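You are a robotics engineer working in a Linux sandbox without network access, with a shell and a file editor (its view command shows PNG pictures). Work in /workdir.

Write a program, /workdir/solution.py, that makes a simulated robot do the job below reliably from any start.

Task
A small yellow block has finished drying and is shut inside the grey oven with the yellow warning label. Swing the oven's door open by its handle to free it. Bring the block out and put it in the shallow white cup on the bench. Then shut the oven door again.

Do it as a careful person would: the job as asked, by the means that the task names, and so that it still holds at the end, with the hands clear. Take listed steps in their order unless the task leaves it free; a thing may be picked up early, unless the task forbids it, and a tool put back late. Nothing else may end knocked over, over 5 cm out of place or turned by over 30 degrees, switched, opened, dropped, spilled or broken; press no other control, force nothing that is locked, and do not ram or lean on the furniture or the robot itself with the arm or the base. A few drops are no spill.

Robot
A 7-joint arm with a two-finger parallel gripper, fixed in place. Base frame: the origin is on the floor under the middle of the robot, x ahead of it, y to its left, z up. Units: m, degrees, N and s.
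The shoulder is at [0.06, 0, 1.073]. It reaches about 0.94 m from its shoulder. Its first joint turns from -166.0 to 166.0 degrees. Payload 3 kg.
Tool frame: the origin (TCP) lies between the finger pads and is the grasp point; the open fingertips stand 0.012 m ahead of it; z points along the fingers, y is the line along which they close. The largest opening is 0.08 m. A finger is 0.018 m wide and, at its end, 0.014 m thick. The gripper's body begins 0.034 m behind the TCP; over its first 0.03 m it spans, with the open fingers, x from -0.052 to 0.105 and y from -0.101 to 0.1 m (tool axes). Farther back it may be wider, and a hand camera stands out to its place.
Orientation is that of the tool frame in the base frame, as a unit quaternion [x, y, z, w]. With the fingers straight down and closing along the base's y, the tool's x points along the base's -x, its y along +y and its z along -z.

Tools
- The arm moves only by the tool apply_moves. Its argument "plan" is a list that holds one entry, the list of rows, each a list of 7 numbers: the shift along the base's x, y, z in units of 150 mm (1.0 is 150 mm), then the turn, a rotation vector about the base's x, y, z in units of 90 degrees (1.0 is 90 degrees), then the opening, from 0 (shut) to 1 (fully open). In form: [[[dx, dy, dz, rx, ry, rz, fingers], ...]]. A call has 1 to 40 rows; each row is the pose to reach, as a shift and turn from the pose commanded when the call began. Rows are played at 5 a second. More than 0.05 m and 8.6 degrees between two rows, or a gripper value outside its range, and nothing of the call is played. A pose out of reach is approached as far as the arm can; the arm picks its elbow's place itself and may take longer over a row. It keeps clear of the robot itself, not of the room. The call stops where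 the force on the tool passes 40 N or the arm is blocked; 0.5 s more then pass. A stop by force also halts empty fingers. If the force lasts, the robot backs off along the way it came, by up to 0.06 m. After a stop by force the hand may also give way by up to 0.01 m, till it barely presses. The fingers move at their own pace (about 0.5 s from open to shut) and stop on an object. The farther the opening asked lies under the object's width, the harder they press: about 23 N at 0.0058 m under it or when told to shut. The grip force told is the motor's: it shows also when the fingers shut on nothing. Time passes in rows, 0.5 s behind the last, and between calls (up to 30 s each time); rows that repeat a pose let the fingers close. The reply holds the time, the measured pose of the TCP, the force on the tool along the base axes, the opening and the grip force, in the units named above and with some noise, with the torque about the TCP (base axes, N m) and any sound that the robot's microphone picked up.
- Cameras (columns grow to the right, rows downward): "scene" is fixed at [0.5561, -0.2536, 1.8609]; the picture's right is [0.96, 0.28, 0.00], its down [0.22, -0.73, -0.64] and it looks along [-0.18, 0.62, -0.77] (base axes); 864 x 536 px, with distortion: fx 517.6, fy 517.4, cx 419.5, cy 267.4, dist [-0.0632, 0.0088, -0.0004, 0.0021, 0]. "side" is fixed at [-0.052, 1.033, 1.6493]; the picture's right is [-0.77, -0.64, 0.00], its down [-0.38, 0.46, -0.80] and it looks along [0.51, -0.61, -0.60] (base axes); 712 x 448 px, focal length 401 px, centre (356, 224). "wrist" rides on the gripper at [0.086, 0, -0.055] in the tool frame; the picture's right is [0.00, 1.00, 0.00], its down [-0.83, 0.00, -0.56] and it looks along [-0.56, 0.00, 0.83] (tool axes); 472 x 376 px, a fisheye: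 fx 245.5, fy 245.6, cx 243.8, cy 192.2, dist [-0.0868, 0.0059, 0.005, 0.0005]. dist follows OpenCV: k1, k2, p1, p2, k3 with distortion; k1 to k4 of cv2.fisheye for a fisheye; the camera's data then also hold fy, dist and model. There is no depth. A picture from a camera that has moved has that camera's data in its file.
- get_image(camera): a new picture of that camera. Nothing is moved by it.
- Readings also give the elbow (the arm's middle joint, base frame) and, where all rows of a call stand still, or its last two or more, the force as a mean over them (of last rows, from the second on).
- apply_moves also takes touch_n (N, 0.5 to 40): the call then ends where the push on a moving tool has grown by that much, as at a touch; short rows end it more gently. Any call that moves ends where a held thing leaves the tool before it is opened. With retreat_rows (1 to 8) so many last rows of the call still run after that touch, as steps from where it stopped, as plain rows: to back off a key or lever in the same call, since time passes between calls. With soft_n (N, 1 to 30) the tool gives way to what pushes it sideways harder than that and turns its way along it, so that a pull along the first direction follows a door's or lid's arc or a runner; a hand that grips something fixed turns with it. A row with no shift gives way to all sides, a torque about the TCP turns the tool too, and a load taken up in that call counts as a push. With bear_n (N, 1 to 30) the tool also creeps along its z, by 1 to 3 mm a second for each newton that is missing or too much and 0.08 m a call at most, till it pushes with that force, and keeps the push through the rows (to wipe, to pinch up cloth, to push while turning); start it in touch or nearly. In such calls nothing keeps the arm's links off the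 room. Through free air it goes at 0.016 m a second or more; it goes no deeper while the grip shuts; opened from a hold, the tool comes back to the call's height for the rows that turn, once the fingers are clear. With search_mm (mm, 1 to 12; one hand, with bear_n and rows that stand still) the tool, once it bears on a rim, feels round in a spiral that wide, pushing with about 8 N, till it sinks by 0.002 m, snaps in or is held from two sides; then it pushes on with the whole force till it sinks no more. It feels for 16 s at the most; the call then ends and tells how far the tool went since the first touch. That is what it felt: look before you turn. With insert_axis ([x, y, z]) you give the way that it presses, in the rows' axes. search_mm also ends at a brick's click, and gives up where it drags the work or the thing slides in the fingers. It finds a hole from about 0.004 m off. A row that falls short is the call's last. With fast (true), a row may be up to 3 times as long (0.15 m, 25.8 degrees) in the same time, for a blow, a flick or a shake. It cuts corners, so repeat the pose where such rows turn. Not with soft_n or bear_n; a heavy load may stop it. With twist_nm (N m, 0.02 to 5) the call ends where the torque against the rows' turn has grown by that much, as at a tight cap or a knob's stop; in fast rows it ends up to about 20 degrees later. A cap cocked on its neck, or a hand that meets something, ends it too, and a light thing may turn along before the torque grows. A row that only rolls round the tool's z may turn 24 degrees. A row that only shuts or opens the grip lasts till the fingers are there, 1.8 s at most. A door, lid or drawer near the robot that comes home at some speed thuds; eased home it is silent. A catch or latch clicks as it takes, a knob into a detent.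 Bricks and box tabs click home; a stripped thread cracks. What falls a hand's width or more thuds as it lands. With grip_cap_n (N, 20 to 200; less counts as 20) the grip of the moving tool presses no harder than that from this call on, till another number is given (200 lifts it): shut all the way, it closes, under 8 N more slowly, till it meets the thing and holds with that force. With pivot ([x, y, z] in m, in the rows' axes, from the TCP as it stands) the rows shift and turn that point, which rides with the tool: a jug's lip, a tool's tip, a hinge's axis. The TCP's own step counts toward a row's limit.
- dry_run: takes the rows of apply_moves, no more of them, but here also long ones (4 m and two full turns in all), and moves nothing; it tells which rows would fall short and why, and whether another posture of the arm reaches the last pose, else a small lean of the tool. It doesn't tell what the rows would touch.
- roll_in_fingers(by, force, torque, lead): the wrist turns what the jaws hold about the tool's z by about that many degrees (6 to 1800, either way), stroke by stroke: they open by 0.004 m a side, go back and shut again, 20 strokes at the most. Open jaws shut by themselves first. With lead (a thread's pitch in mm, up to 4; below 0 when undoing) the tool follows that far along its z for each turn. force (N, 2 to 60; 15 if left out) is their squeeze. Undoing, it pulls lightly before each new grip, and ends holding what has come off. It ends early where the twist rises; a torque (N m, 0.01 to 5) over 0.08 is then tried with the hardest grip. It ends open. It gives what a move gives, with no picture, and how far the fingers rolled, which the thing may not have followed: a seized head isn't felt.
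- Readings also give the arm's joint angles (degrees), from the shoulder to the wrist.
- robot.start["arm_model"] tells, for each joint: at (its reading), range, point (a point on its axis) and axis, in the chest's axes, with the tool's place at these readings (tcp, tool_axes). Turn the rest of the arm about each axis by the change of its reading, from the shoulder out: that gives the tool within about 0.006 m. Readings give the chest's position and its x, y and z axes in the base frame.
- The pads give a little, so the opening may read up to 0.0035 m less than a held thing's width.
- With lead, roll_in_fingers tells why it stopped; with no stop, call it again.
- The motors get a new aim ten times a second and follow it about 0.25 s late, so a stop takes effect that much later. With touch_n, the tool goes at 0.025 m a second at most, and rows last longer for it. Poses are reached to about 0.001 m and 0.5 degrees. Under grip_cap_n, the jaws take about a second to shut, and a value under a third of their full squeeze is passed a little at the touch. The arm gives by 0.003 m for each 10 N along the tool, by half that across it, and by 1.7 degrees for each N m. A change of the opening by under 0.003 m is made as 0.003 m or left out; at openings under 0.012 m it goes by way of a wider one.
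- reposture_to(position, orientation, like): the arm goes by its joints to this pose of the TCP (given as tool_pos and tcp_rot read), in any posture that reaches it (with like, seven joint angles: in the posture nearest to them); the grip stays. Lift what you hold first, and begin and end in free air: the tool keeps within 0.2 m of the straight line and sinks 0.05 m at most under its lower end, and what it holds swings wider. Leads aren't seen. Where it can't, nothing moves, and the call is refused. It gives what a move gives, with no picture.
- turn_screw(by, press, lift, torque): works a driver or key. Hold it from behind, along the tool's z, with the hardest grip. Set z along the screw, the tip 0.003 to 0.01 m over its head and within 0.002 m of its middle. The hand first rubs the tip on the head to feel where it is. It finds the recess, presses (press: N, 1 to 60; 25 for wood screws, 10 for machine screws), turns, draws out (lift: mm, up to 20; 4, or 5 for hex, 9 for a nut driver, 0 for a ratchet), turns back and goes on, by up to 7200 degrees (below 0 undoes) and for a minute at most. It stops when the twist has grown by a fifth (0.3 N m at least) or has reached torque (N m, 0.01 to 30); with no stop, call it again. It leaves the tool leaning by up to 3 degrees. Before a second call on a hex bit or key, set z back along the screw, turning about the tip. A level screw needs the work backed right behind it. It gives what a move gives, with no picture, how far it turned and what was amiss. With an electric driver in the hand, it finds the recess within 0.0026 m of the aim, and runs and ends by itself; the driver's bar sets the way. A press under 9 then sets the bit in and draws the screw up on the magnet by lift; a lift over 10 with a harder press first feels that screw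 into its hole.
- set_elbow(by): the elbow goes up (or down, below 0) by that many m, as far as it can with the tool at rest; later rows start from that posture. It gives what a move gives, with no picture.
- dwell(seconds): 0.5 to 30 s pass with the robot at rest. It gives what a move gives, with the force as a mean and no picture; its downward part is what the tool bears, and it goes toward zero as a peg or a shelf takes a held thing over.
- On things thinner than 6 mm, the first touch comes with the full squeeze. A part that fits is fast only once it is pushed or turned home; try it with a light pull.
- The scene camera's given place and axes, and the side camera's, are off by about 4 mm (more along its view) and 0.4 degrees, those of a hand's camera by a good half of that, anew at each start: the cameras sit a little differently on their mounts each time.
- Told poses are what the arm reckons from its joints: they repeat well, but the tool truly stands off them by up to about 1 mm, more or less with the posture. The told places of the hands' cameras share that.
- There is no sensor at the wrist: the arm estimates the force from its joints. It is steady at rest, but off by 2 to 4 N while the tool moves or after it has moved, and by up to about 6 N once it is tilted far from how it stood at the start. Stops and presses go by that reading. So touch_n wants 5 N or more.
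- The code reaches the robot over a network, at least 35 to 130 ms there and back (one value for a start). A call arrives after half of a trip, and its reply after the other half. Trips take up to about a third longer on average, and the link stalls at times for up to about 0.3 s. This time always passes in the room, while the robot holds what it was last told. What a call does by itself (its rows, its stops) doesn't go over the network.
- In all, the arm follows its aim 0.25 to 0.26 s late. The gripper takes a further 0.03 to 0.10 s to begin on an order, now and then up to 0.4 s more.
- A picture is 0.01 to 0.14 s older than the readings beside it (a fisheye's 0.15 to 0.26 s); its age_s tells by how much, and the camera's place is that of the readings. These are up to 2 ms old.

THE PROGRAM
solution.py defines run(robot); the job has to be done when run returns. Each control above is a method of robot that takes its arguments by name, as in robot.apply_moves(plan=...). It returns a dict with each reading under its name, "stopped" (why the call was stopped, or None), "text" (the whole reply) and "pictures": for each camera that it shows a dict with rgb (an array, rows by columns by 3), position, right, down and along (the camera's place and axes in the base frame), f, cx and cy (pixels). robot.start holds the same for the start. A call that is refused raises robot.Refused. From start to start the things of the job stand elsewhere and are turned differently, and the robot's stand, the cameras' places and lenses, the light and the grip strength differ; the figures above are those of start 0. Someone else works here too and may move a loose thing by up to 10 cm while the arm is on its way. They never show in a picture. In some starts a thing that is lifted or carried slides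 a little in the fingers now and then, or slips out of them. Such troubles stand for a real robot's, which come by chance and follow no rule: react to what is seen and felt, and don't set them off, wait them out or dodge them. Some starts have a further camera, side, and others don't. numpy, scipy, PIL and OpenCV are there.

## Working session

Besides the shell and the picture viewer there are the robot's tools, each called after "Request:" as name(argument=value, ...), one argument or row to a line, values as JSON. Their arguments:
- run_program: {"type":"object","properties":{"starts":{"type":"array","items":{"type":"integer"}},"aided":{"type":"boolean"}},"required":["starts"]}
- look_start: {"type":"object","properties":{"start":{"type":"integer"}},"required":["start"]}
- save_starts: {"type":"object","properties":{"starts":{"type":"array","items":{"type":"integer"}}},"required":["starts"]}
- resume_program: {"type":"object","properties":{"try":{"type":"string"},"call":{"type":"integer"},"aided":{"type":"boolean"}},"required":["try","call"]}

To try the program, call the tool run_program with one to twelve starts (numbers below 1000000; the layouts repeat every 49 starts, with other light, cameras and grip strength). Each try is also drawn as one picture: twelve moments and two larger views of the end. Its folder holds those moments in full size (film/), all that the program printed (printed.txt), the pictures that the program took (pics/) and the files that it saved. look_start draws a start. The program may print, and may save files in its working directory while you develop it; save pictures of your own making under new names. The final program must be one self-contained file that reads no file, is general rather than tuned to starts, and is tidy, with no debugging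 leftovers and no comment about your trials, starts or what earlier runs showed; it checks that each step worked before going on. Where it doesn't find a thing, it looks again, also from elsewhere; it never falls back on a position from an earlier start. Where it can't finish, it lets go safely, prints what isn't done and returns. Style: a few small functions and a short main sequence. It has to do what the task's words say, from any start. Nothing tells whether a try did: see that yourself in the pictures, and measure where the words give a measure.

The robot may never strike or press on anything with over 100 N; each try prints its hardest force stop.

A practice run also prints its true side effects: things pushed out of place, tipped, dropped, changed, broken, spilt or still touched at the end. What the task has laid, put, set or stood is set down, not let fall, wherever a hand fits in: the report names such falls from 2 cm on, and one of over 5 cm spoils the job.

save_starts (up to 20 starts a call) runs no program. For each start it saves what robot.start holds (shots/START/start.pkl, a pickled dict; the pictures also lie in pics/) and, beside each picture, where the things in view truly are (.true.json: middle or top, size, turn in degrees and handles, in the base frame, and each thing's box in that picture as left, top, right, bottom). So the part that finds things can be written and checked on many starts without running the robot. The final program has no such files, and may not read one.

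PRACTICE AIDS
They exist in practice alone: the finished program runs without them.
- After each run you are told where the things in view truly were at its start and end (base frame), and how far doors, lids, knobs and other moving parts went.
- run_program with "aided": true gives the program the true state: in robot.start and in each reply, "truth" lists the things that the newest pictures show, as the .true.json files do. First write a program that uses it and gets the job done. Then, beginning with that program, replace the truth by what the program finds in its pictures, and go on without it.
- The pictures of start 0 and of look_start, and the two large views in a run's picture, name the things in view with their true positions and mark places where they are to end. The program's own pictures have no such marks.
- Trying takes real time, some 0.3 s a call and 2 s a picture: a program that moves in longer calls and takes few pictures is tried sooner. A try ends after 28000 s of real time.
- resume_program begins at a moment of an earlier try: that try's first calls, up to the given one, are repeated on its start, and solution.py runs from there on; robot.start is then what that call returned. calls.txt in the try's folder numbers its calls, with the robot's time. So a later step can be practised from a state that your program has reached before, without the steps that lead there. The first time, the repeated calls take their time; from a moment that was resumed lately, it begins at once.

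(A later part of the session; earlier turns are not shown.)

Request:
resume_program(
  try="074_start430",
  call=60,
)

```text
start 430: the program ran to its end; ended at 857 s after 346 calls; force stops 0; side effects: none; picture: runs/077_start430/film.png
truly, at the start (base frame, m): drying oven door middle [0.769, 0.102, 1.073], turned to 0.0 degrees (shut 0.0, open 110.0); glue cup top [0.661, 0.366, 0.804], turned -171.0 degrees
truly, at the end (base frame, m): drying oven door middle [0.769, 0.102, 1.073], turned to -0.0 degrees (shut 0.0, open 110.0); glue block middle [0.66, 0.373, 0.816], turned -30.0 degrees; glue cup top [0.662, 0.369, 0.804], turned -170.0 degrees; board sample middle [0.59, -0.228, 0.802], turned -90.0 degrees; board sample middle [0.588, -0.43, 0.802], turned -90.0 degrees; pressure gauge needle middle [0.726, -0.415, 0.875], turned to -0.0 degrees (shut 0.0, open 270.0); pump button middle [0.744, -0.53, 0.895], slid to -0.0 (shut 0.0, open 0.003); gauge zero button middle [0.744, -0.59, 0.895], slid to -0.0 (shut 0.0, open 0.003); board sample middle [0.588, -0.63, 0.802], turned -90.0 degrees; board strength tester power switch middle [0.743, -0.655, 0.894], turned to -12.0 degrees (shut -12.0, open 12.0)
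truly, parts that move: drying oven door turns from 0 (shut) to 110 (open) degrees: 0 at the start, 0 to 105 on the way, -0 at the end; drying oven power switch turns from -12 (shut) to 12 (open) degrees: -12 at the start, -12 to -12 on the way, -12 at the end; sample balance side door slides from 0 (shut) to 108 (open) mm: 0 at the start, 0 to 0 on the way, 0 at the end; sample balance tare button slides from 0 (shut) to 2 (open) mm: -0 at the start, -0 to -0 on the way, -0 at the end; sample clamp lever turns from 0 (shut) to 80 (open) degrees: 0 at the start, 0 to 0 on the way, 0 at the end; pump button slides from 0 (shut) to 3 (open) mm: -0 at the start, -0 to -0 on the way, -0 at the end; gauge zero button slides from 0 (shut) to 3 (open) mm: -0 at the start, -0 to -0 on the way, -0 at the end; sample clamp ring slides from 0 (shut) to 42 (open) mm: 0 at the start, 0 to 0 on the way, 0 at the end
```

```bash
cd /workdir && cat src/*.py > solution.py && python dev/unused.py; wc -l solution.py; python -c "import ast;ast.parse(open('solution.py').read())"; ls; ls dev | head -100
```

```text
unused global run
long plan_transfer 28
1482 lines; longest 119 []
[] []
[]
1481 solution.py
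dev
pics
runs
shots
solution.py
src
start0
a0.txt
a1.txt
blocks.pkl
c1.py
c10.py
c11.py
c12.py
c13.py
c14.py
c15.py
c16.py
c17.py
c18.py
c19.py
c2.py
c20.py
c21.py
c22.py
c23.py
c24.py
c25.py
c26.py
c27.py
c28.py
c29.py
c3.py
c30.py
c31.py
c4.py
c40.py
c42.py
c42b.py
c43.py
c44.py
c45.py
c46.py
c47.py
c48.py
c49.py
c5.py
c50.py
c51.py
c52.py
c53.py
c54.py
c55.py
c56.py
c57.py
c58.py
c59.py
c6.py
c60.py
c61.py
c62.py
c63.py
c64.py
c65.py
c7.py
c70.py
c71.py
c72.py
c73.py
c74.py
c8.py
c9.py
calls.py
chk.py
data.pkl
dev.pkl
dev.py
dev2.py
dr.py
ds.py
e1.py
e10.py
e11.py
e12.py
e13.py
e2.py
e3.py
e4.py
e41.py
e42.py
e45.py
e46.py
e47.py
e48.py
e49.py
e5.py
e50.py
e51.py
e52.py
e53.py
e55.py
e56.py
e57.py
e58.py
e59.py
e6.py
e60.py
```

```bash
cd /workdir && sed -n 1,420p solution.py
```

```text
"""Open the drying oven, put its yellow block into the white cup and shut the oven again.

The oven is found by its yellow label. Everything else is reckoned in the oven's frame: the origin
lies on the floor under the door's hinge, x points into the oven, y toward the handle and z up.
Each move is first tried on a model of the arm and the bench, and each step is checked afterwards.
Units are m, degrees and N.
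"""
import itertools
from collections import namedtuple
from contextlib import contextmanager

import cv2
import numpy as np
from scipy.optimize import least_squares
from scipy.spatial.transform import Rotation

# ---------------------------------------------------------------- sizes of the things

BENCH_Z, SHELF_Z, OVEN_FLOOR_Z, BENCH_EDGE_X = 0.80, 1.02, 0.93, -0.276
LABEL_MIDDLE, LABEL_HALF = np.array([0.0, 0.159, 1.150]), np.array([0.0, 0.055, 0.025])
RED_PARTS = np.array([[0.016, 0.212, 0.865], [0.010, 0.361, 0.865]])  # display and switch
HANDLE_X, HANDLE_Y, HANDLE_WIDTH = -0.036, 0.380, 0.012
CUP_RADIUS, CUP_RIM_Z, CUP_FLOOR_Z = 0.0485, 0.845, 0.804
BLOCK_SIZES = [(0.050, 0.035, 0.025), (0.050, 0.025, 0.035), (0.035, 0.025, 0.050)]  # as it may lie
BLOCK_BEVEL = 0.0035
CARD_SIDE, CARD_THICKNESS = 0.13, 0.004  # the cardboard samples that lie in a row on the bench
CARD_SPOT, NEXT_CARD = (-0.18, -0.12), (-0.18, -0.32)  # the one beside the oven is borrowed

# Obstacles: lowest corner, highest corner and the radius by which the box is grown.
BENCH = [
    ((BENCH_EDGE_X, -3, 0), (3, 3, BENCH_Z), 0),        # bench
    ((-3, -3, 0), (3, 3, 0.62), 0),                     # all that is much lower
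    ((0.016, 0.002, 0.8), (0.41, 0.028, 1.231), 0),     # oven: hinge wall
    ((0.016, 0.396, 0.8), (0.41, 0.422, 1.231), 0),     # handle wall
    ((0.016, 0.002, 1.206), (0.41, 0.422, 1.231), 0),   # roof
    ((0.016, 0.002, 0.8), (0.41, 0.422, OVEN_FLOOR_Z), 0),
    ((0.023, 0.002, 1.0), (0.41, 0.422, SHELF_Z), 0),
    ((0.008, 0.35, 0.85), (0.016, 0.372, 0.88), 0.008),  # power switch
    ((-0.115, 0.65, 0.8), (0.22, 0.85, 0.88), 0.005),   # balance and its glass case
    ((-0.02, 0.645, 0.8), (0.22, 0.855, 1.12), 0.005),
    ((-0.04, -0.7, 0.8), (0.5, -0.21, 1.35), 0),        # tester
    ((-0.08, 1.2, 0.8), (0.5, 2.0, 1.25), 0),           # parcel scale
    ((0.18, -3, 1.231), (3, 3, 3), 0),                  # chimney and wall shelf
    ((-3, -3, 0), (-1.35, 3, 3), 0),                    # far side of the aisle
]
DOOR = [
    ((0.001, 0.0, 0.915), (0.015, 0.422, 1.231), 0),
    ((HANDLE_X, HANDLE_Y, 1.08), (0, HANDLE_Y, 1.20), HANDLE_WIDTH / 2),
]
# The robot's stand, its mast and the mast's head, reckoned from the shoulder.
STAND = ([((0, 0, -0.6), (0, 0, -0.56), 0.25), ((-0.22, 0.16, -0.4), (-0.22, 0.16, 0.42), 0.035)]
         + [((-0.195, y, 0.467), (-0.195, y, 0.467), 0.068) for y in (0.11, 0.16, 0.21)])

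# ---------------------------------------------------------------- the arm's model

# For each joint: offset along x, offset along z, twist, and sign and zero of its reading.
JOINTS = [(0, 0, 0, 1, 0), (0, 0, -90, 1, 0), (0, 0.316, 90, 1, 0), (0.0825, 0, 90, -1, 0),
          (-0.0825, 0.384, -90, 1, 0), (0, 0, 90, -1, 180), (0.088, 0, 90, 1, 45)]
JOINT_SIGNS = np.array([joint[3] for joint in JOINTS])
JOINT_RANGE = np.array([(-164, 164), (-99, 99), (-164, 164), (28, 172), (-164, 164), (-33, 160),
                        (-209, 119)], float).T
SHOULDER = (0.06, 0, 0)  # from the chest
WRIST_TO_TCP, FULL_OPENING, TOOL = 0.207, 0.08, 7
CAMERA_PLACE, CAMERA_PITCH = np.array([0.086, 0, -0.055]), 34.0
FINGERS_DOWN = np.diag([-1.0, 1.0, -1.0])

# Balls that cover the robot: x, y, z and radius in mm, in the frame of their link.
LINK_BALLS = {
    0: [(0, 0, -160, 62), (0, 0, -95, 60), (0, -30, -30, 60), (0, -75, 0, 57)],
    1: [(0, 0, 30, 60), (0, 0, 75, 57), (0, -60, 40, 57), (0, -120, 10, 58), (0, -170, 0, 58)],
    2: [(0, 0, -100, 60), (20, 10, -55, 57), (55, 40, -25, 55), (82, 60, 0, 53)],
    3: [(0, 0, 0, 55), (0, 0, 60, 53), (-40, 35, 35, 55), (-75, 70, 5, 57), (-82, 110, 0, 57)],
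    4: [(0, 0, -230, 57), (0, 30, -190, 52), (0, 65, -150, 38), (0, 80, -110, 36),
        (0, 88, -65, 38), (0, 85, -5, 50), (0, 40, 0, 50)],
    5: [(0, 0, 0, 50), (45, 0, 0, 47), (88, 45, 0, 48), (88, 5, 0, 48)],
}
HAND_BALLS = (
    [(0, 0, z, 46) for z in (-180, -155, -132)] + [(x, -68, -130, 24) for x in (-15, 15)]
    + [(0, 75, -118, 14), (0, 0, -105, 33), (60, 0, -83, 12)] + [(90, y, -66, 19) for y in (-9, 9)]
    + [(0, y, z, 25) for y in (-77, -46, -15, 15, 46, 77) for z in (-88, -60)]
    + [(x, y, -43, 9) for x in (-10, 10) for y in (-93, -70, -48, -24, 0, 24, 48, 70, 93)]
    + [(x, y, z, 9) for x in (-11, 11) for y in (-94, 93) for z in (-58, -72, -86, -100)]
    + [(-48, y, -51, 5) for y in (-12, 12)] + [(-36, 0, -66, 19)])
FINGER_BALLS = [(x, y, z, 3) for x in (-7, 7)  # y counts from the pad's face
                for y, z in ((3, 10), (12, 10), (12, -3), (17.5, -14), (20.5, -19), (23.5, -25))]


Balls = namedtuple("Balls", "link place radius side room")
Block = namedtuple("Block", "middle yaw size floor")
Card = namedtuple("Card", "x y yaw quarters")  # the quarter turns of its print; None if it lies face down
Held = namedtuple("Held", "grip corners size")  # the pose that took the block; its corners in the tool
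FORBIDDEN = 100.0  # the least cost of what cannot be done


def cover(load=()):
    """The robot's balls and the points of a held load, each with the room that it wants."""
    rows = [(link, *ball, 0, 10) for link, balls in LINK_BALLS.items() for ball in balls]
    rows += [(TOOL, *ball, 0, 5) for ball in HAND_BALLS]
    rows += [(TOOL, x, side * y, z, r, side, 2) for side in (-1, 1) for x, y, z, r in FINGER_BALLS]
    rows += [(TOOL, *(1000 * point), 0, 0, 2) for point in load]
    link, x, y, z, radius, side, room = np.array(rows).T
    return Balls(link.astype(int), np.c_[x, y, z] / 1000, radius / 1000, side, room / 1000)


# A path is an array of poses with these columns; DOOR_ANGLE and GAP say how the door and the
# fingers stand at that pose.
X, Y, Z, YAW, TILT, ROLL, DOOR_ANGLE, GAP = range(8)


class Trouble(Exception):
    """A step has not worked."""


def turn(axis, degrees):
    """Rotation matrices about X, Y or Z."""
    angle = np.radians(degrees)
    i, j = (axis + 1) % 3, (axis + 2) % 3
    matrix = np.zeros(np.shape(angle) + (3, 3))
    matrix[..., axis, axis] = 1
    matrix[..., i, i] = matrix[..., j, j] = np.cos(angle)
    matrix[..., j, i], matrix[..., i, j] = np.sin(angle), -np.sin(angle)
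    return matrix


def turned(matrix, vector):
    return (matrix @ np.asarray(vector, float)[..., None])[..., 0]


def columns(*values):
    return np.stack(np.broadcast_arrays(*values), -1).astype(float)


def pose_at(place, yaw, tilt, roll, door, gap):
    return columns(*np.moveaxis(place, -1, 0), yaw, tilt, roll, door, gap)


def tool_axes(pose):
    """The fingers point down, roll about themselves, tilt toward +x and turn about the vertical."""
    return (turn(Z, pose[..., YAW]) @ turn(Y, -pose[..., TILT]) @ FINGERS_DOWN
            @ turn(Z, pose[..., ROLL]))


def shifted(pose, shift):
    moved = pose.copy()
    moved[..., :3] += shift
    return moved


def backed_off(pose, distance):
    return shifted(pose, -distance * tool_axes(pose)[..., Z])


def through(corners, steps):
    """Straight legs through the corners, each with its number of steps."""
    legs = [corners[0][..., None, :]]
    for start, end, count in zip(corners, corners[1:], steps):
        share = np.arange(1, count + 1)[:, None] / count
        legs.append(start[..., None, :] + share * (end - start)[..., None, :])
    return np.concatenate(legs, -2)


def box_distance(points, low, high, radius):
    """Distance of points (x, y and z first) from a grown box, below zero inside it."""
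    over = [np.maximum(np.float32(a) - p, p - np.float32(b)) for p, a, b in zip(points, low, high)]
    outside = np.sqrt(sum(np.maximum(o, 0) ** 2 for o in over))
    return outside + np.minimum(np.maximum(np.maximum(over[0], over[1]), over[2]), 0) - radius


def bench_room(points):
    """How far points on the bench lie from its edge and from all that is fixed to it."""
    x, y = points[..., X], points[..., Y]
    return np.min([x - BENCH_EDGE_X] + [box_distance((x, y, BENCH_Z + 0.03 + 0 * x), *box)
                                        for box in BENCH[2:]], axis=0)


class Model:
    """Where the robot, the door, the cup, the block and the card stand in the oven's frame."""

    def __init__(self, shoulder):
        self.shoulder = shoulder
        self.oven = np.zeros(3)  # x and y of the hinge, and the oven's yaw, in the base frame
        self.bench_boxes, self.door_boxes = [], []
        self.door = 0.0
        self.cup, self.block, self.card = None, None, CARD_SPOT
        self.balls = cover()

    def loaded(self):
        return (self.balls.radius == 0).any()

    def spare_bench(self, points):
        """How far points on the bench lie from its edge, from what is fixed and from what is loose."""
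        loose = ((self.cup, CUP_RADIUS), (self.card, CARD_SIDE / 2), (NEXT_CARD, CARD_SIDE / 2))
        return np.min([bench_room(points)] + [np.linalg.norm(points[..., :2] - thing[:2], axis=-1) - radius
                                              for thing, radius in loose], axis=0)

    def from_base(self, point):
        return (point - np.r_[self.oven[:2], 0]) @ turn(Z, self.oven[2])

    def to_base(self, pose):
        """Place and axes of the tool in the base frame."""
        heading = turn(Z, self.oven[2])
        return turned(heading, pose[..., :3]) + np.r_[self.oven[:2], 0], heading @ tool_axes(pose)

    def frames(self, joints):
        """Origins and axes of the seven links and of the tool."""
        place, axes = self.from_base(self.shoulder), turn(Z, -self.oven[2])
        places, all_axes = [], []
        for angle, (a, d, twist, sign, zero) in zip(np.moveaxis(joints, -1, 0), JOINTS):
            axes = axes @ turn(X, twist) @ turn(Z, 0 * angle)
            place = place + a * axes[..., X] + d * axes[..., Z]
            axes = axes @ turn(Z, sign * angle + zero)
            places.append(place)
            all_axes.append(axes)
        places.append(place + WRIST_TO_TCP * axes[..., Z])
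        all_axes.append(axes @ turn(Z, 135))
        return np.stack(places, -2), np.stack(all_axes, -3)

    def reach(self, joints, pose, rounds):
        """Move the joints to the pose by the least motion, as the arm's own control does."""
        goal = tool_axes(pose)
        for _ in range(rounds):
            places, axes = self.frames(joints)
            hinges = axes[:, :TOOL, :, Z] * JOINT_SIGNS[:, None]
            effect = np.concatenate(
                [np.cross(hinges, places[:, TOOL:] - places[:, :TOOL]), 0.3 * hinges], -1)
            error = np.c_[pose[:, :3] - places[:, TOOL],
                          0.15 * np.cross(axes[:, TOOL], goal, axis=1).sum(-1)]
            damped = effect.swapaxes(1, 2) @ effect + 1e-5 * np.eye(6)
            step = np.degrees(effect @ np.linalg.solve(damped, error[..., None]))[..., 0]
            step /= np.maximum(1, np.abs(step).max(1, keepdims=True) / 30)
            joints = np.clip(joints + step, *JOINT_RANGE)
        return joints

    def follow(self, joints, paths):
        """The joints at each pose of each path."""
        track = [joints]
        for pose in paths.swapaxes(0, 1)[1:]:
            track.append(self.reach(track[-1], pose, 3))
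        return np.stack(track, 1)

    def ball_places(self, track, gap):
        places, axes = self.frames(track)
        points = np.empty((3,) + track.shape[:-1] + self.balls.link.shape, np.float32)
        for link in set(self.balls.link):
            part = self.balls.link == link
            spots = axes[..., link, :, :] @ self.balls.place[part].T + places[..., link, :, None]
            if link == TOOL:
                spots += axes[..., TOOL, :, Y, None] * (np.asarray(gap)[..., None, None] / 2
                                                        * self.balls.side[part])
            points[..., part] = np.moveaxis(spots, -2, 0)
        return points

    def room(self, points, door):
        """The distance of points (x, y and z first) from the door and from all that is fixed."""
        x, y, z = points
        stand = [(self.from_base(self.shoulder + low), self.from_base(self.shoulder + high), radius)
                 for low, high, radius in STAND]
        angle = np.radians(door, dtype=np.float32)[..., None]
        on_door = (x * np.cos(angle) + y * np.sin(angle), y * np.cos(angle) - x * np.sin(angle), z)
        free = np.ones_like(x)
        for where, boxes in ((points, self.bench_boxes + stand), (on_door, self.door_boxes)):
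            for box in boxes:
                np.minimum(free, box_distance(where, *box), out=free)
        return free

    def clearance(self, points, door):
        """The free room round each ball, with the balls at these points."""
        x, y, z = points
        free = self.room(points, door)
        if self.cup is not None:
            off_wall = np.hypot(x - self.cup[X], y - self.cup[Y]) - CUP_RADIUS
            off_wall = off_wall if self.loaded() else np.maximum(off_wall, 0)  # empty fingers stay out of it
            free = np.minimum(free, np.hypot(off_wall, np.maximum(z - CUP_RIM_Z, 0)) - 0.004)
        if self.block is not None:
            body = (self.balls.side == 0) & (self.balls.radius > 0)
            local = np.moveaxis(points[..., body], 0, -1) - self.block.middle
            local = np.moveaxis(local @ turn(Z, self.block.yaw), -1, 0)
            free[..., body] = np.minimum(
                free[..., body], box_distance(local, -self.block.size / 2, self.block.size / 2, 0))
        far = (self.balls.link >= 5) & (self.balls.side == 0)
        for ball in np.flatnonzero(self.balls.link <= 2):
            apart = np.sqrt(((points[..., far] - points[..., ball, None]) ** 2).sum(0))
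            free[..., far] = np.minimum(free[..., far], apart - self.balls.radius[ball] - 0.02)
        return free - self.balls.radius

    def risk(self, track, door, gap):
        """A cost for each track, which is FORBIDDEN or more if the track cannot be driven."""
        free = self.clearance(self.ball_places(track, gap), door)
        room = free.min(-2) / self.balls.room - 0.5
        to_stops = np.minimum(track - JOINT_RANGE[0], JOINT_RANGE[1] - track).min(-2) / 6 - 1
        margins = np.concatenate([room, to_stops], -1)
        fault = np.maximum(-margins, 0).max(-1)
        near = np.exp(-np.maximum(margins, 0))
        cramped_start = (np.clip(0.03 - free[:, 0].min(-1), 0, 0.03) / 0.01) ** 2
        return near.max(-1) + 0.3 * near.sum(-1) + cramped_start + (fault > 0) * (FORBIDDEN + 10 * fault)

    def path_cost(self, joints, paths):
        track = self.follow(joints, paths)
        places, axes = self.frames(track)
        miss = (np.abs(places[..., TOOL, :] - paths[..., :3]).max((1, 2))
                + 0.1 * np.abs(axes[..., TOOL, :, :] - tool_axes(paths)).max((1, 2, 3)))
        jerks = np.abs(np.diff(track, axis=1, prepend=track[:, :1])).max(2)
        cost = ((jerks / 25) ** 4).sum(1) + (miss > 0.002) * (10 * FORBIDDEN + 1000 * miss)
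        reached = miss <= 0.002
        cost[reached] += self.risk(track[reached], paths[reached, :, DOOR_ANGLE],
                                   paths[reached, :, GAP])
        return cost

    def can_follow(self, joints, path):
        return self.path_cost(self.reach(joints[None], path[:1], 4), path[None])[0] < FORBIDDEN


# ---------------------------------------------------------------- planning

CUP_TILT = 18  # a grip with this tilt gets into near and far cups alike
RANDOM = np.random.default_rng(0)
USUAL_POSTURES = np.array([(-60, -60, -70, 50, -150, -10, -190), (60, 50, 70, 150, 150, 130, 100)])

# A task has free numbers within bounds; draw(numbers) gives paths and what is disliked about them.
Task = namedtuple("Task", "name bounds draw")
Plan = namedtuple("Plan", "path joints numbers cost")

# A card is pinched near a corner: so far from its rear and its lower edge, and turned up by skew.
Pinch = namedtuple("Pinch", "depth inset skew")
PINCHES = [Pinch(0.022, 0.022, 4), Pinch(0.013, 0.016, 9), Pinch(0.005, 0.011, 12)]
CORNER_PINCH = Pinch(0.015, 0.015, -56)  # the card stands out ahead of the fingers
CARD_DROOP = 4  # the card is taken with so much less skew, which the shelf then makes up
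SQUARE = 10  # a card that is turned by more than this stands out over an edge with one corner only
OVERHANG_X = BENCH_EDGE_X + 0.024  # the middle of a card that is to be pinched

# Two level fingertips push a thing from behind; one corner of the shut fingers drags it by its top.
Touch = namedtuple("Touch", "gap tilts cants skews")
PUSH, DRAG = Touch(0.06, (3, 25), (0, 0), (0, 0)), Touch(0.001, (30, 55), (5, 25), (-80, 80))


def evolve(judge, people, spread, rounds, brood=160):
    """Breed rows toward the least cost; judge(rows) gives the rows, put right, and their costs."""
    people, costs = judge(people)
    for share in np.geomspace(0.25, 0.02, rounds):
        best = np.argsort(costs)[:max(4, int(100 * share))]
        parents = people[RANDOM.choice(best, brood)]
        changed = RANDOM.random(parents.shape) < 0.6
        young, young_costs = judge(parents + share * spread * changed * RANDOM.normal(size=parents.shape))
        people, costs = np.r_[people[best], young], np.r_[costs[best], young_costs]
    return people[costs.argmin()], costs.min()


def plan(model, task, joints, rounds=16, tries=3, shunned=()):
    """The best path for a task and the posture to begin it in, or None if there is none."""
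    low, high = np.array(task.bounds, float).T

    def judge(rows):
        numbers = np.clip(rows[:, 7:], low, high)
        paths, dislike = task.draw(*numbers.T)
        starts = model.reach(rows[:, :7], paths[:, 0], 12)
        detour = np.linalg.norm(starts - joints, axis=1) / 400
        leaning_back = (np.minimum(starts[:, 1] + 35, 0) / 30) ** 2
        dislike = dislike + sum(20 * (np.abs(starts - posture).max(1) < 25) for posture in shunned)
        return np.c_[starts, numbers], model.path_cost(starts, paths) + dislike + detour + leaning_back

    for _ in range(tries):
        numbers = RANDOM.uniform(low, high, (1200, len(low)))
        postures = RANDOM.uniform(*USUAL_POSTURES, (len(numbers), 7))
        reach_out = model.to_base(task.draw(*numbers.T)[0][:, 0])[0] - model.shoulder
        postures[:, 0] += np.degrees(np.arctan2(reach_out[:, Y], reach_out[:, X]))
        postures[::4] = joints
        best, cost = evolve(judge, np.c_[postures, numbers], np.r_[[120] * 7, high - low], rounds)
        if cost < FORBIDDEN:
            return Plan(task.draw(*best[7:, None])[0][0], best[:7], best[7:], cost)
    return None


def fall_cost(model, points):
    """A load is kept low and over the bench."""
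    x, _, z = points[..., model.balls.radius == 0].mean(3)
    outward = np.maximum(BENCH_EDGE_X + 0.12 - x, 0) / 0.03
    return (outward + 0.5 * outward ** 2 + (z - BENCH_Z) / 0.07).mean(1)


def plan_transfer(model, start, end, gap):
    """Postures that lead from one posture to another, clear of everything."""
    end_points = model.ball_places(np.array([start, end]), gap)
    end_room = model.clearance(end_points, model.door)

    def judge(rows, count=12):
        rows = np.clip(rows, *np.tile(JOINT_RANGE, 2))
        ends = [np.broadcast_to(q, rows[:, :7].shape) for q in (start, end)]
        track = through([ends[0], rows[:, :7], rows[:, 7:], ends[1]], [count] * 3)
        points = model.ball_places(track, gap)
        room = model.clearance(points, model.door)
        from_ends = np.linalg.norm(points[..., None, :] - end_points[:, None, None], axis=0)
        wanted = np.minimum((end_room - 0.003 + 0.12 * from_ends).min(2), 0.02)
        fault = np.maximum(wanted - room, 0).max((1, 2))
        near = np.exp((0.02 - np.maximum(room, 0).min(2)) / 0.015).mean(1)
        length = np.sqrt(36 * (np.diff(track, axis=1) ** 2).sum((1, 2))) / 200
        tip = points[..., -1]
        stride = np.linalg.norm(np.diff(tip, axis=2), axis=0).max(1)
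        cost = 3 * near + length + (stride / 0.06) ** 4 + (fall_cost(model, points) if model.loaded() else 0)
        return rows, cost + (fault > (0.005 if count > 12 else 0)) * FORBIDDEN * (1 + 10 * fault)

    straight = np.r_[(2 * start + end) / 3, (start + 2 * end) / 3]
    for spread in (25, 45, 70, 25, 45, 70, 90):
        rows = straight + RANDOM.normal(size=(400, 14)) * RANDOM.uniform(0, spread, (400, 1))
        rows[0] = straight
        best, cost = evolve(judge, rows, np.full(14, 3 * spread), 10, brood=100)
        if max(cost, judge(best[None], count=240)[1][0]) < FORBIDDEN:
            return [start, best[:7], best[7:], end]
    raise Trouble("there is no clear way for the arm")


def look_task(model, target, distances, headings, slopes):
    """Aim the wrist camera at a target, from within ranges of distance, heading and downward slope."""
    def draw(flip, distance, heading, slope, pitch, aside):
        sight = turned(turn(Z, heading) @ turn(Y, slope), [1, 0, 0])
        upright = flip > 0
        pose = pose_at(target - distance[:, None] * sight, heading + aside,
                       90 - slope + np.where(upright, pitch, -pitch), 180 * upright, model.door, FULL_OPENING)
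        pose = shifted(pose, -turned(tool_axes(pose), CAMERA_PLACE))
        dislike = (2 * (distance - distances[0]) / np.ptp(distances) + (aside / 40) ** 2
                   + ((pitch - CAMERA_PITCH) / 50) ** 2
```

Request:
run_program(
  starts=[433,434,435,436,437,438,439,440,441,442,443,444],
)

```text
start 433: the program ran to its end; ended at 297 s after 150 calls; force stops 0; side effects: none; picture: runs/078_start433/film.png
truly, at the start (base frame, m): drying oven door middle [0.769, 0.152, 1.073], turned to 0.0 degrees (shut 0.0, open 110.0); glue cup top [0.529, 0.335, 0.804], turned -10.0 degrees
truly, at the end (base frame, m): drying oven door middle [0.769, 0.152, 1.073], turned to -0.0 degrees (shut 0.0, open 110.0); glue block middle [0.532, 0.331, 0.816], turned 143.0 degrees; glue cup top [0.529, 0.335, 0.804], turned -10.0 degrees; small made-up carton front flap middle [0.994, 0.19, 1.554], turned to 100.0 degrees (shut 0.0, open 150.0); small made-up carton middle [1.068, 0.19, 1.47], turned -90.0 degrees; drying oven power switch middle [0.773, 0.3, 0.864], turned to -12.0 degrees (shut -12.0, open 12.0)
truly, parts that move: drying oven door turns from 0 (shut) to 110 (open) degrees: 0 at the start, 0 to 104.7 on the way, -0 at the end; small made-up carton front flap turns from 0 (shut) to 150 (open) degrees: 100 at the start, 100 to 100 on the way, 100 at the end; drying oven power switch turns from -12 (shut) to 12 (open) degrees: -12 at the start, -12 to -12 on the way, -12 at the end; sample balance side door slides from 0 (shut) to 108 (open) mm: 0 at the start, 0 to 0 on the way, 0 at the end; sample balance tare button slides from 0 (shut) to 2 (open) mm: -0 at the start, -0 to -0 on the way, -0 at the end; sample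 clamp lever turns from 0 (shut) to 80 (open) degrees: 0 at the start, 0 to 0 on the way, 0 at the end
Trouble with the block: the arm was stopped on its way: stopped in row 10: the held thing left the tool; the commanded pose is now the measured one
The block has slipped from the fingers.
Trouble with the block: the arm was stopped on its way: the held thing left the tool; the commanded pose is now the measured one
The block has slipped from the fingers.
The block lies in the cup and the oven is shut.

start 434: the program ran to its end; ended at 230 s after 127 calls; force stops 0; side effects: none; picture: runs/078_start434/film.png
truly, at the start (base frame, m): drying oven door middle [0.542, 0.262, 1.073], turned to 0.0 degrees (shut 0.0, open 110.0); glue cup top [0.227, 0.366, 0.804], turned 110.0 degrees
truly, at the end (base frame, m): drying oven door middle [0.542, 0.262, 1.073], turned to -0.0 degrees (shut 0.0, open 110.0); glue block middle [0.225, 0.363, 0.816], turned 22.0 degrees; glue cup top [0.227, 0.366, 0.804], turned 110.0 degrees; small made-up carton front flap middle [0.674, 0.448, 1.554], turned to 100.0 degrees (shut 0.0, open 150.0); small made-up carton middle [0.727, 0.501, 1.47], turned -45.0 degrees; drying oven power switch middle [0.44, 0.37, 0.864], turned to -12.0 degrees (shut -12.0, open 12.0)
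truly, parts that move: drying oven door turns from 0 (shut) to 110 (open) degrees: 0 at the start, 0 to 103.9 on the way, -0 at the end; small made-up carton front flap turns from 0 (shut) to 150 (open) degrees: 100 at the start, 100 to 100 on the way, 100 at the end; drying oven power switch turns from -12 (shut) to 12 (open) degrees: -12 at the start, -12 to -12 on the way, -12 at the end; sample balance side door slides from 0 (shut) to 108 (open) mm: 0 at the start, 0 to 0 on the way, 0 at the end; sample balance tare button slides from 0 (shut) to 2 (open) mm: -0 at the start, -0 to -0 on the way, -0 at the end; drying oven wall switch turns from -12 (shut) to 12 (open) degrees: 12 at the start, 12 to 12 on the way, 12 at the end; small made-up carton left flap turns from 0 (shut) to 150 (open) degrees: 100 at the start, 100 to 100 on the way, 100 at the end
The block lies in the cup and the oven is shut.

start 435: the program ran to its end; ended at 714 s after 428 calls; force stops 0; side effects: glue block on the floor; picture: runs/078_start435/film.png
truly, at the start (base frame, m): drying oven door middle [0.769, 0.152, 1.073], turned to 0.0 degrees (shut 0.0, open 110.0); glue cup top [0.708, 0.525, 0.804], turned -146.0 degrees
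truly, at the end (base frame, m): drying oven door middle [0.555, -0.109, 1.073], turned to 105.1 degrees (shut 0.0, open 110.0); glue block middle [0.383, 0.392, 0.017], turned 56.0 degrees; glue cup top [0.708, 0.525, 0.804], turned -146.0 degrees; pressure gauge needle middle [0.726, -0.365, 0.875], turned to -0.0 degrees (shut 0.0, open 270.0); board sample middle [0.588, -0.38, 0.802], turned -90.0 degrees; board sample middle [0.588, -0.18, 0.802], turned -90.0 degrees; gauge zero button middle [0.744, -0.54, 0.895], slid to -0.0 (shut 0.0, open 0.003); sample clamp ring middle [0.888, -0.48, 1.042], slid to 0.0 (shut 0.0, open 0.042); board sample middle [0.588, -0.58, 0.802], turned -90.0 degrees; board strength tester power switch middle [0.743, -0.605, 0.894], turned to -12.0 degrees (shut -12.0, open 12.0); sample clamp lever middle [0.925, -0.48, 1.232], turned to 0.0 degrees (shut 0.0, open 80.0)
truly, parts that move: drying oven door turns from 0 (shut) to 110 (open) degrees: 0 at the start, 0 to 105.1 on the way, 105.1 at the end; small made-up carton front flap turns from 0 (shut) to 150 (open) degrees: 100 at the start, 100 to 100 on the way, 100 at the end; drying oven power switch turns from -12 (shut) to 12 (open) degrees: -12 at the start, -12 to -12 on the way, -12 at the end; small made-up carton right flap turns from 0 (shut) to 150 (open) degrees: 100 at the start, 100 to 100 on the way, 100 at the end; sample balance side door slides from 0 (shut) to 108 (open) mm: 0 at the start, 0 to 0 on the way, 0 at the end; sample balance tare button slides from 0 (shut) to 2 (open) mm: -0 at the start, -0 to -0 on the way, -0 at the end; sample clamp lever turns from 0 (shut) to 80 (open) degrees: 0 at the start, 0 to 0 on the way, 0 at the end; meter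 switch turns from -12 (shut) to 12 (open) degrees: -12 at the start, -12 to -12 on the way, -12 at the end
Trouble with the block: the block is nowhere to be seen
Trouble with the block: the block is nowhere to be seen
Trouble with the block: the block is nowhere to be seen
Trouble with the block: the block is nowhere to be seen
Trouble with the block: the block is nowhere to be seen
Trouble with the block: the block is nowhere to be seen
Trouble with the block: the block is nowhere to be seen
Trouble with the block: the block is nowhere to be seen
Trouble with the block: the block is nowhere to be seen
Trouble with the block: the block is nowhere to be seen
Trouble with the block: the block is nowhere to be seen
Trouble with the block: the block is nowhere to be seen
Not done: put the block into the cup, shut the door (the block has not been seen in the cup).

start 436: the program ran to its end; ended at 301 s after 148 calls; force stops 0; side effects: none; picture: runs/078_start436/film.png
truly, at the start (base frame, m): drying oven door middle [0.819, 0.102, 1.073], turned to 0.0 degrees (shut 0.0, open 110.0); glue cup top [0.596, 0.37, 0.804], turned 144.0 degrees
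truly, at the end (base frame, m): drying oven door middle [0.819, 0.102, 1.073], turned to 0.0 degrees (shut 0.0, open 110.0); glue block middle [0.595, 0.373, 0.816], turned 116.0 degrees; glue cup top [0.596, 0.37, 0.804], turned 144.0 degrees; small made-up carton front flap middle [1.044, 0.14, 1.554], turned to 100.0 degrees (shut 0.0, open 150.0); small made-up carton middle [1.118, 0.14, 1.47], turned -90.0 degrees; drying oven power switch middle [0.823, 0.25, 0.864], turned to -12.0 degrees (shut -12.0, open 12.0)
truly, parts that move: drying oven door turns from 0 (shut) to 110 (open) degrees: 0 at the start, 0 to 105.7 on the way, 0 at the end; small made-up carton front flap turns from 0 (shut) to 150 (open) degrees: 100 at the start, 100 to 100 on the way, 100 at the end; drying oven power switch turns from -12 (shut) to 12 (open) degrees: -12 at the start, -12 to -12 on the way, -12 at the end; small made-up carton right flap turns from 0 (shut) to 150 (open) degrees: 100 at the start, 100 to 100 on the way, 100 at the end; sample balance side door slides from 0 (shut) to 108 (open) mm: 0 at the start, 0 to 0 on the way, 0 at the end; sample balance tare button slides from 0 (shut) to 2 (open) mm: -0 at the start, -0 to -0 on the way, -0 at the end; sample clamp lever turns from 0 (shut) to 80 (open) degrees: 0 at the start, 0 to 0 on the way, 0 at the end; drying oven wall switch turns from -12 (shut) to 12 (open) degrees: 12 at the start, 12 to 12 on the way, 12 at the end
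The block lies in the cup and the oven is shut.

start 437: the program ran to its end; ended at 264 s after 134 calls; force stops 0; side effects: none; picture: runs/078_start437/film.png
truly, at the start (base frame, m): drying oven door middle [0.819, 0.102, 1.073], turned to 0.0 degrees (shut 0.0, open 110.0); glue cup top [0.678, 0.359, 0.804], turned 100.0 degrees
truly, at the end (base frame, m): drying oven door middle [0.819, 0.102, 1.073], turned to -0.0 degrees (shut 0.0, open 110.0); glue block middle [0.678, 0.358, 0.816], turned 128.0 degrees; glue cup top [0.678, 0.359, 0.804], turned 100.0 degrees; small made-up carton front flap middle [1.044, 0.14, 1.554], turned to 100.0 degrees (shut 0.0, open 150.0); small made-up carton middle [1.118, 0.14, 1.47], turned -90.0 degrees; drying oven power switch middle [0.823, 0.25, 0.864], turned to -12.0 degrees (shut -12.0, open 12.0)
truly, parts that move: drying oven door turns from 0 (shut) to 110 (open) degrees: 0 at the start, 0 to 104.8 on the way, -0 at the end; small made-up carton front flap turns from 0 (shut) to 150 (open) degrees: 100 at the start, 100 to 100 on the way, 100 at the end; drying oven power switch turns from -12 (shut) to 12 (open) degrees: -12 at the start, -12 to -12 on the way, -12 at the end; small made-up carton right flap turns from 0 (shut) to 150 (open) degrees: 100 at the start, 100 to 100 on the way, 100 at the end; sample balance side door slides from 0 (shut) to 108 (open) mm: 0 at the start, 0 to 0 on the way, 0 at the end; sample balance tare button slides from 0 (shut) to 2 (open) mm: -0 at the start, -0 to -0 on the way, -0 at the end; sample clamp lever turns from 0 (shut) to 80 (open) degrees: 0 at the start, 0 to 0 on the way, 0 at the end; small made-up carton left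 flap turns from 0 (shut) to 150 (open) degrees: 100 at the start, 100 to 100 on the way, 100 at the end
The block lies in the cup and the oven is shut.

start 438: the program ran to its end; ended at 222 s after 117 calls; force stops 0; side effects: none; picture: runs/078_start438/film.png
truly, at the start (base frame, m): drying oven door middle [0.436, 0.651, 1.073], turned to 0.0 degrees (shut 0.0, open 110.0); glue cup top [0.287, 0.602, 0.804], turned -146.0 degrees
truly, at the end (base frame, m): drying oven door middle [0.436, 0.651, 1.073], turned to 0.0 degrees (shut 0.0, open 110.0); glue block middle [0.29, 0.604, 0.816], turned -18.0 degrees; glue cup top [0.287, 0.602, 0.804], turned -146.0 degrees; small made-up carton front flap middle [0.568, 0.837, 1.554], turned to 100.0 degrees (shut 0.0, open 150.0); small made-up carton middle [0.621, 0.89, 1.47], turned -45.0 degrees; drying oven power switch middle [0.334, 0.758, 0.864], turned to -12.0 degrees (shut -12.0, open 12.0)
truly, parts that move: drying oven door turns from 0 (shut) to 110 (open) degrees: 0 at the start, 0 to 104.8 on the way, 0 at the end; small made-up carton front flap turns from 0 (shut) to 150 (open) degrees: 100 at the start, 100 to 100 on the way, 100 at the end; drying oven power switch turns from -12 (shut) to 12 (open) degrees: -12 at the start, -12 to -12 on the way, -12 at the end; sample balance side door slides from 0 (shut) to 108 (open) mm: 0 at the start, 0 to 0 on the way, 0 at the end; sample balance tare button slides from 0 (shut) to 2 (open) mm: -0 at the start, -0 to -0 on the way, -0 at the end; sample clamp lever turns from 0 (shut) to 80 (open) degrees: 0 at the start, 0 to 0 on the way, 0 at the end
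The block lies in the cup and the oven is shut.

start 439: the program ran to its end; ended at 254 s after 133 calls; force stops 0; side effects: none; picture: runs/078_start439/film.png
truly, at the start (base frame, m): drying oven door middle [0.819, 0.102, 1.073], turned to 0.0 degrees (shut 0.0, open 110.0); glue cup top [0.596, 0.498, 0.804], turned -58.0 degrees
truly, at the end (base frame, m): drying oven door middle [0.819, 0.102, 1.073], turned to 0.0 degrees (shut 0.0, open 110.0); glue block middle [0.599, 0.496, 0.816], turned 88.0 degrees; glue cup top [0.596, 0.498, 0.804], turned -58.0 degrees; small made-up carton front flap middle [1.044, 0.14, 1.554], turned to 100.0 degrees (shut 0.0, open 150.0); small made-up carton middle [1.118, 0.14, 1.47], turned -90.0 degrees; drying oven power switch middle [0.823, 0.25, 0.864], turned to -12.0 degrees (shut -12.0, open 12.0)
truly, parts that move: drying oven door turns from 0 (shut) to 110 (open) degrees: 0 at the start, 0 to 104.7 on the way, 0 at the end; small made-up carton front flap turns from 0 (shut) to 150 (open) degrees: 100 at the start, 100 to 100 on the way, 100 at the end; drying oven power switch turns from -12 (shut) to 12 (open) degrees: -12 at the start, -12 to -12 on the way, -12 at the end; sample balance side door slides from 0 (shut) to 108 (open) mm: 0 at the start, 0 to 0 on the way, 0 at the end; sample balance tare button slides from 0 (shut) to 2 (open) mm: -0 at the start, -0 to -0 on the way, -0 at the end; pressure gauge needle turns from 0 (shut) to 270 (open) degrees: -0 at the start, -0 to -0 on the way, -0 at the end; small made-up carton right flap turns from 0 (shut) to 150 (open) degrees: 100 at the start, 100 to 100 on the way, 100 at the end; drying oven wall switch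 turns from -12 (shut) to 12 (open) degrees: 12 at the start, 12 to 12 on the way, 12 at the end
The block lies in the cup and the oven is shut.

start 440: the program ran to its end; ended at 369 s after 199 calls; force stops 0; side effects: none; picture: runs/078_start440/film.png
truly, at the start (base frame, m): drying oven door middle [0.769, 0.152, 1.073], turned to 0.0 degrees (shut 0.0, open 110.0); glue cup top [0.581, 0.567, 0.804], turned -151.0 degrees
truly, at the end (base frame, m): drying oven door middle [0.769, 0.152, 1.073], turned to -0.0 degrees (shut 0.0, open 110.0); glue block middle [0.58, 0.568, 0.816], turned 46.0 degrees; glue cup top [0.581, 0.567, 0.804], turned -151.0 degrees; small made-up carton front flap middle [0.994, 0.19, 1.554], turned to 100.0 degrees (shut 0.0, open 150.0); small made-up carton middle [1.068, 0.19, 1.47], turned -90.0 degrees; drying oven power switch middle [0.773, 0.3, 0.864], turned to -12.0 degrees (shut -12.0, open 12.0)
truly, parts that move: drying oven door turns from 0 (shut) to 110 (open) degrees: 0 at the start, 0 to 105.3 on the way, -0 at the end; small made-up carton front flap turns from 0 (shut) to 150 (open) degrees: 100 at the start, 100 to 100 on the way, 100 at the end; drying oven power switch turns from -12 (shut) to 12 (open) degrees: -12 at the start, -12 to -12 on the way, -12 at the end; sample balance side door slides from 0 (shut) to 108 (open) mm: 0 at the start, 0 to 0 on the way, 0 at the end; sample balance tare button slides from 0 (shut) to 2 (open) mm: -0 at the start, -0 to -0 on the way, -0 at the end; sample clamp lever turns from 0 (shut) to 80 (open) degrees: 0 at the start, 0 to 0 on the way, 0 at the end; drying oven wall switch turns from -12 (shut) to 12 (open)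 degrees: 12 at the start, 12 to 12 on the way, 12 at the end; reject carton right flap turns from 0 (shut) to 150 (open) degrees: 140 at the start, 140 to 140 on the way, 140 at the end
Trouble with the block: the arm was stopped on its way: the held thing left the tool; the commanded pose is now the measured one
The block has slipped from the fingers.
Trouble with the block: the arm was stopped on its way: stopped in row 7: the held thing left the tool; the commanded pose is now the measured one
The block has slipped from the fingers.
Trouble with the block: the arm was stopped on its way: the held thing left the tool; the commanded pose is now the measured one
The block has slipped from the fingers.
Trouble with the block: the arm was stopped on its way: stopped in row 6: the held thing left the tool; the commanded pose is now the measured one
The block has slipped from the fingers.
The block lies in the cup and the oven is shut.

start 441: the program ran to its end; ended at 251 s after 129 calls; force stops 0; side effects: none; picture: runs/078_start441/film.png
truly, at the start (base frame, m): drying oven door middle [0.613, 0.545, 1.073], turned to 0.0 degrees (shut 0.0, open 110.0); glue cup top [0.385, 0.721, 0.804], turned -179.0 degrees
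truly, at the end (base frame, m): drying oven door middle [0.613, 0.545, 1.073], turned to -0.0 degrees (shut 0.0, open 110.0); glue block middle [0.386, 0.721, 0.816], turned -48.0 degrees; glue cup top [0.385, 0.721, 0.804], turned -179.0 degrees; small made-up carton front flap middle [0.745, 0.731, 1.554], turned to 100.0 degrees (shut 0.0, open 150.0); small made-up carton middle [0.798, 0.783, 1.47], turned -45.0 degrees; drying oven power switch middle [0.511, 0.652, 0.864], turned to -12.0 degrees (shut -12.0, open 12.0)
truly, parts that move: drying oven door turns from 0 (shut) to 110 (open) degrees: 0 at the start, 0 to 102.3 on the way, -0 at the end; small made-up carton front flap turns from 0 (shut) to 150 (open) degrees: 100 at the start, 100 to 100 on the way, 100 at the end; drying oven power switch turns from -12 (shut) to 12 (open) degrees: -12 at the start, -12 to -12 on the way, -12 at the end; small made-up carton right flap turns from 0 (shut) to 150 (open) degrees: 100 at the start, 100 to 100 on the way, 100 at the end; sample balance side door slides from 0 (shut) to 108 (open) mm: 0 at the start, 0 to 0 on the way, 0 at the end; sample balance tare button slides from 0 (shut) to 2 (open) mm: -0 at the start, -0 to -0 on the way, -0 at the end
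The block lies in the cup and the oven is shut.

start 442: the program ran to its end; ended at 866 s after 391 calls; force stops 0; side effects: none; picture: runs/078_start442/film.png
truly, at the start (base frame, m): drying oven door middle [0.869, 0.152, 1.073], turned to 0.0 degrees (shut 0.0, open 110.0); glue cup top [0.802, 0.45, 0.804], turned 108.0 degrees
truly, at the end (base frame, m): drying oven door middle [0.869, 0.152, 1.073], turned to -0.0 degrees (shut 0.0, open 110.0); glue block middle [0.803, 0.451, 0.816], turned -62.0 degrees; glue cup top [0.802, 0.451, 0.804], turned 110.0 degrees; board sample middle [0.694, -0.18, 0.802], turned -90.0 degrees; board sample middle [0.688, -0.38, 0.802], turned -90.0 degrees; pressure gauge needle middle [0.826, -0.365, 0.875], turned to -0.0 degrees (shut 0.0, open 270.0); pump button middle [0.844, -0.48, 0.895], slid to -0.0 (shut 0.0, open 0.003); gauge zero button middle [0.844, -0.54, 0.895], slid to -0.0 (shut 0.0, open 0.003); board sample middle [0.688, -0.58, 0.802], turned -90.0 degrees; sample clamp ring middle [0.988, -0.48, 1.042], slid to 0.0 (shut 0.0, open 0.042)
truly, parts that move: drying oven door turns from 0 (shut) to 110 (open) degrees: 0 at the start, 0 to 104.9 on the way, -0 at the end; small made-up carton front flap turns from 0 (shut) to 150 (open) degrees: 100 at the start, 100 to 100 on the way, 100 at the end; drying oven power switch turns from -12 (shut) to 12 (open) degrees: -12 at the start, -12 to -12 on the way, -12 at the end; small made-up carton right flap turns from 0 (shut) to 150 (open) degrees: 100 at the start, 100 to 100 on the way, 100 at the end; sample balance side door slides from 0 (shut) to 108 (open) mm: 0 at the start, 0 to 0 on the way, 0 at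 the end; sample balance tare button slides from 0 (shut) to 2 (open) mm: -0 at the start, -0 to -0 on the way, -0 at the end; pressure gauge needle turns from 0 (shut) to 270 (open) degrees: -0 at the start, -0 to -0 on the way, -0 at the end; pump button slides from 0 (shut) to 3 (open) mm: -0 at the start, -0 to -0 on the way, -0 at the end
Trouble with the block: the arm was stopped on its way: stopped in row 8: the force on the tool changed by as much as was asked; the commanded pose now lies on the row's line, as far along as the tool got
The block lies in the cup and the oven is shut.

start 443: the program ran to its end; ended at 280 s after 146 calls; force stops 0; side effects: none; picture: runs/078_start443/film.png
truly, at the start (base frame, m): drying oven door middle [0.769, 0.202, 1.073], turned to 0.0 degrees (shut 0.0, open 110.0); glue cup top [0.675, 0.452, 0.804], turned -148.0 degrees
truly, at the end (base frame, m): drying oven door middle [0.769, 0.202, 1.073], turned to -0.0 degrees (shut 0.0, open 110.0); glue block middle [0.679, 0.453, 0.816], turned 44.0 degrees; glue cup top [0.675, 0.452, 0.804], turned -148.0 degrees; small made-up carton front flap middle [0.994, 0.24, 1.554], turned to 100.0 degrees (shut 0.0, open 150.0); small made-up carton middle [1.068, 0.24, 1.47], turned -90.0 degrees; drying oven power switch middle [0.773, 0.35, 0.864], turned to -12.0 degrees (shut -12.0, open 12.0)
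truly, parts that move: drying oven door turns from 0 (shut) to 110 (open) degrees: 0 at the start, 0 to 105.5 on the way, -0 at the end; small made-up carton front flap turns from 0 (shut) to 150 (open) degrees: 100 at the start, 100 to 100 on the way, 100 at the end; drying oven power switch turns from -12 (shut) to 12 (open) degrees: -12 at the start, -12 to -12 on the way, -12 at the end; small made-up carton right flap turns from 0 (shut) to 150 (open) degrees: 100 at the start, 100 to 100 on the way, 100 at the end; sample balance side door slides from 0 (shut) to 108 (open) mm: 0 at the start, 0 to 0 on the way, 0 at the end; sample balance tare button slides from 0 (shut) to 2 (open) mm: -0 at the start, -0 to -0 on the way, -0 at the end; sample clamp lever turns from 0 (shut) to 80 (open) degrees: 0 at the start, 0 to 0 on the way, 0 at the end; drying oven wall switch turns from -12 (shut) to 12 (open) degrees: 12 at the start, 12 to 12 on the way, 12 at the end
Trouble with the block: the arm was stopped on its way: stopped in row 6: the held thing left the tool; the commanded pose is now the measured one
The block has slipped from the fingers.
The block lies in the cup and the oven is shut.

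start 444: the program ran to its end; ended at 269 s after 136 calls; force stops 0; side effects: none; picture: runs/078_start444/film.png
truly, at the start (base frame, m): drying oven door middle [0.769, 0.152, 1.073], turned to 0.0 degrees (shut 0.0, open 110.0); glue cup top [0.679, 0.479, 0.804], turned -66.0 degrees
truly, at the end (base frame, m): drying oven door middle [0.769, 0.152, 1.073], turned to -0.0 degrees (shut 0.0, open 110.0); glue block middle [0.684, 0.478, 0.816], turned 53.0 degrees; glue cup top [0.68, 0.478, 0.804], turned -67.0 degrees; small made-up carton front flap middle [0.994, 0.19, 1.554], turned to 100.0 degrees (shut 0.0, open 150.0); small made-up carton middle [1.068, 0.19, 1.47], turned -90.0 degrees
truly, parts that move: drying oven door turns from 0 (shut) to 110 (open) degrees: 0 at the start, 0 to 105.7 on the way, -0 at the end; small made-up carton front flap turns from 0 (shut) to 150 (open) degrees: 100 at the start, 100 to 100 on the way, 100 at the end; drying oven power switch turns from -12 (shut) to 12 (open) degrees: -12 at the start, -12 to -12 on the way, -12 at the end; small made-up carton right flap turns from 0 (shut) to 150 (open) degrees: 100 at the start, 100 to 100 on the way, 100 at the end; sample balance side door slides from 0 (shut) to 108 (open) mm: 0 at the start, 0 to 0 on the way, 0 at the end; sample balance tare button slides from 0 (shut) to 2 (open) mm: -0 at the start, -0 to -0 on the way, -0 at the end; sample clamp lever turns from 0 (shut) to 80 (open) degrees: 0 at the start, 0 to 0 on the way, 0 at the end; drying oven wall switch turns from -12 (shut) to 12 (open) degrees: 12 at the start, 12 to 12 on the way, 12 at the end
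The block lies in the cup and the oven is shut.
```

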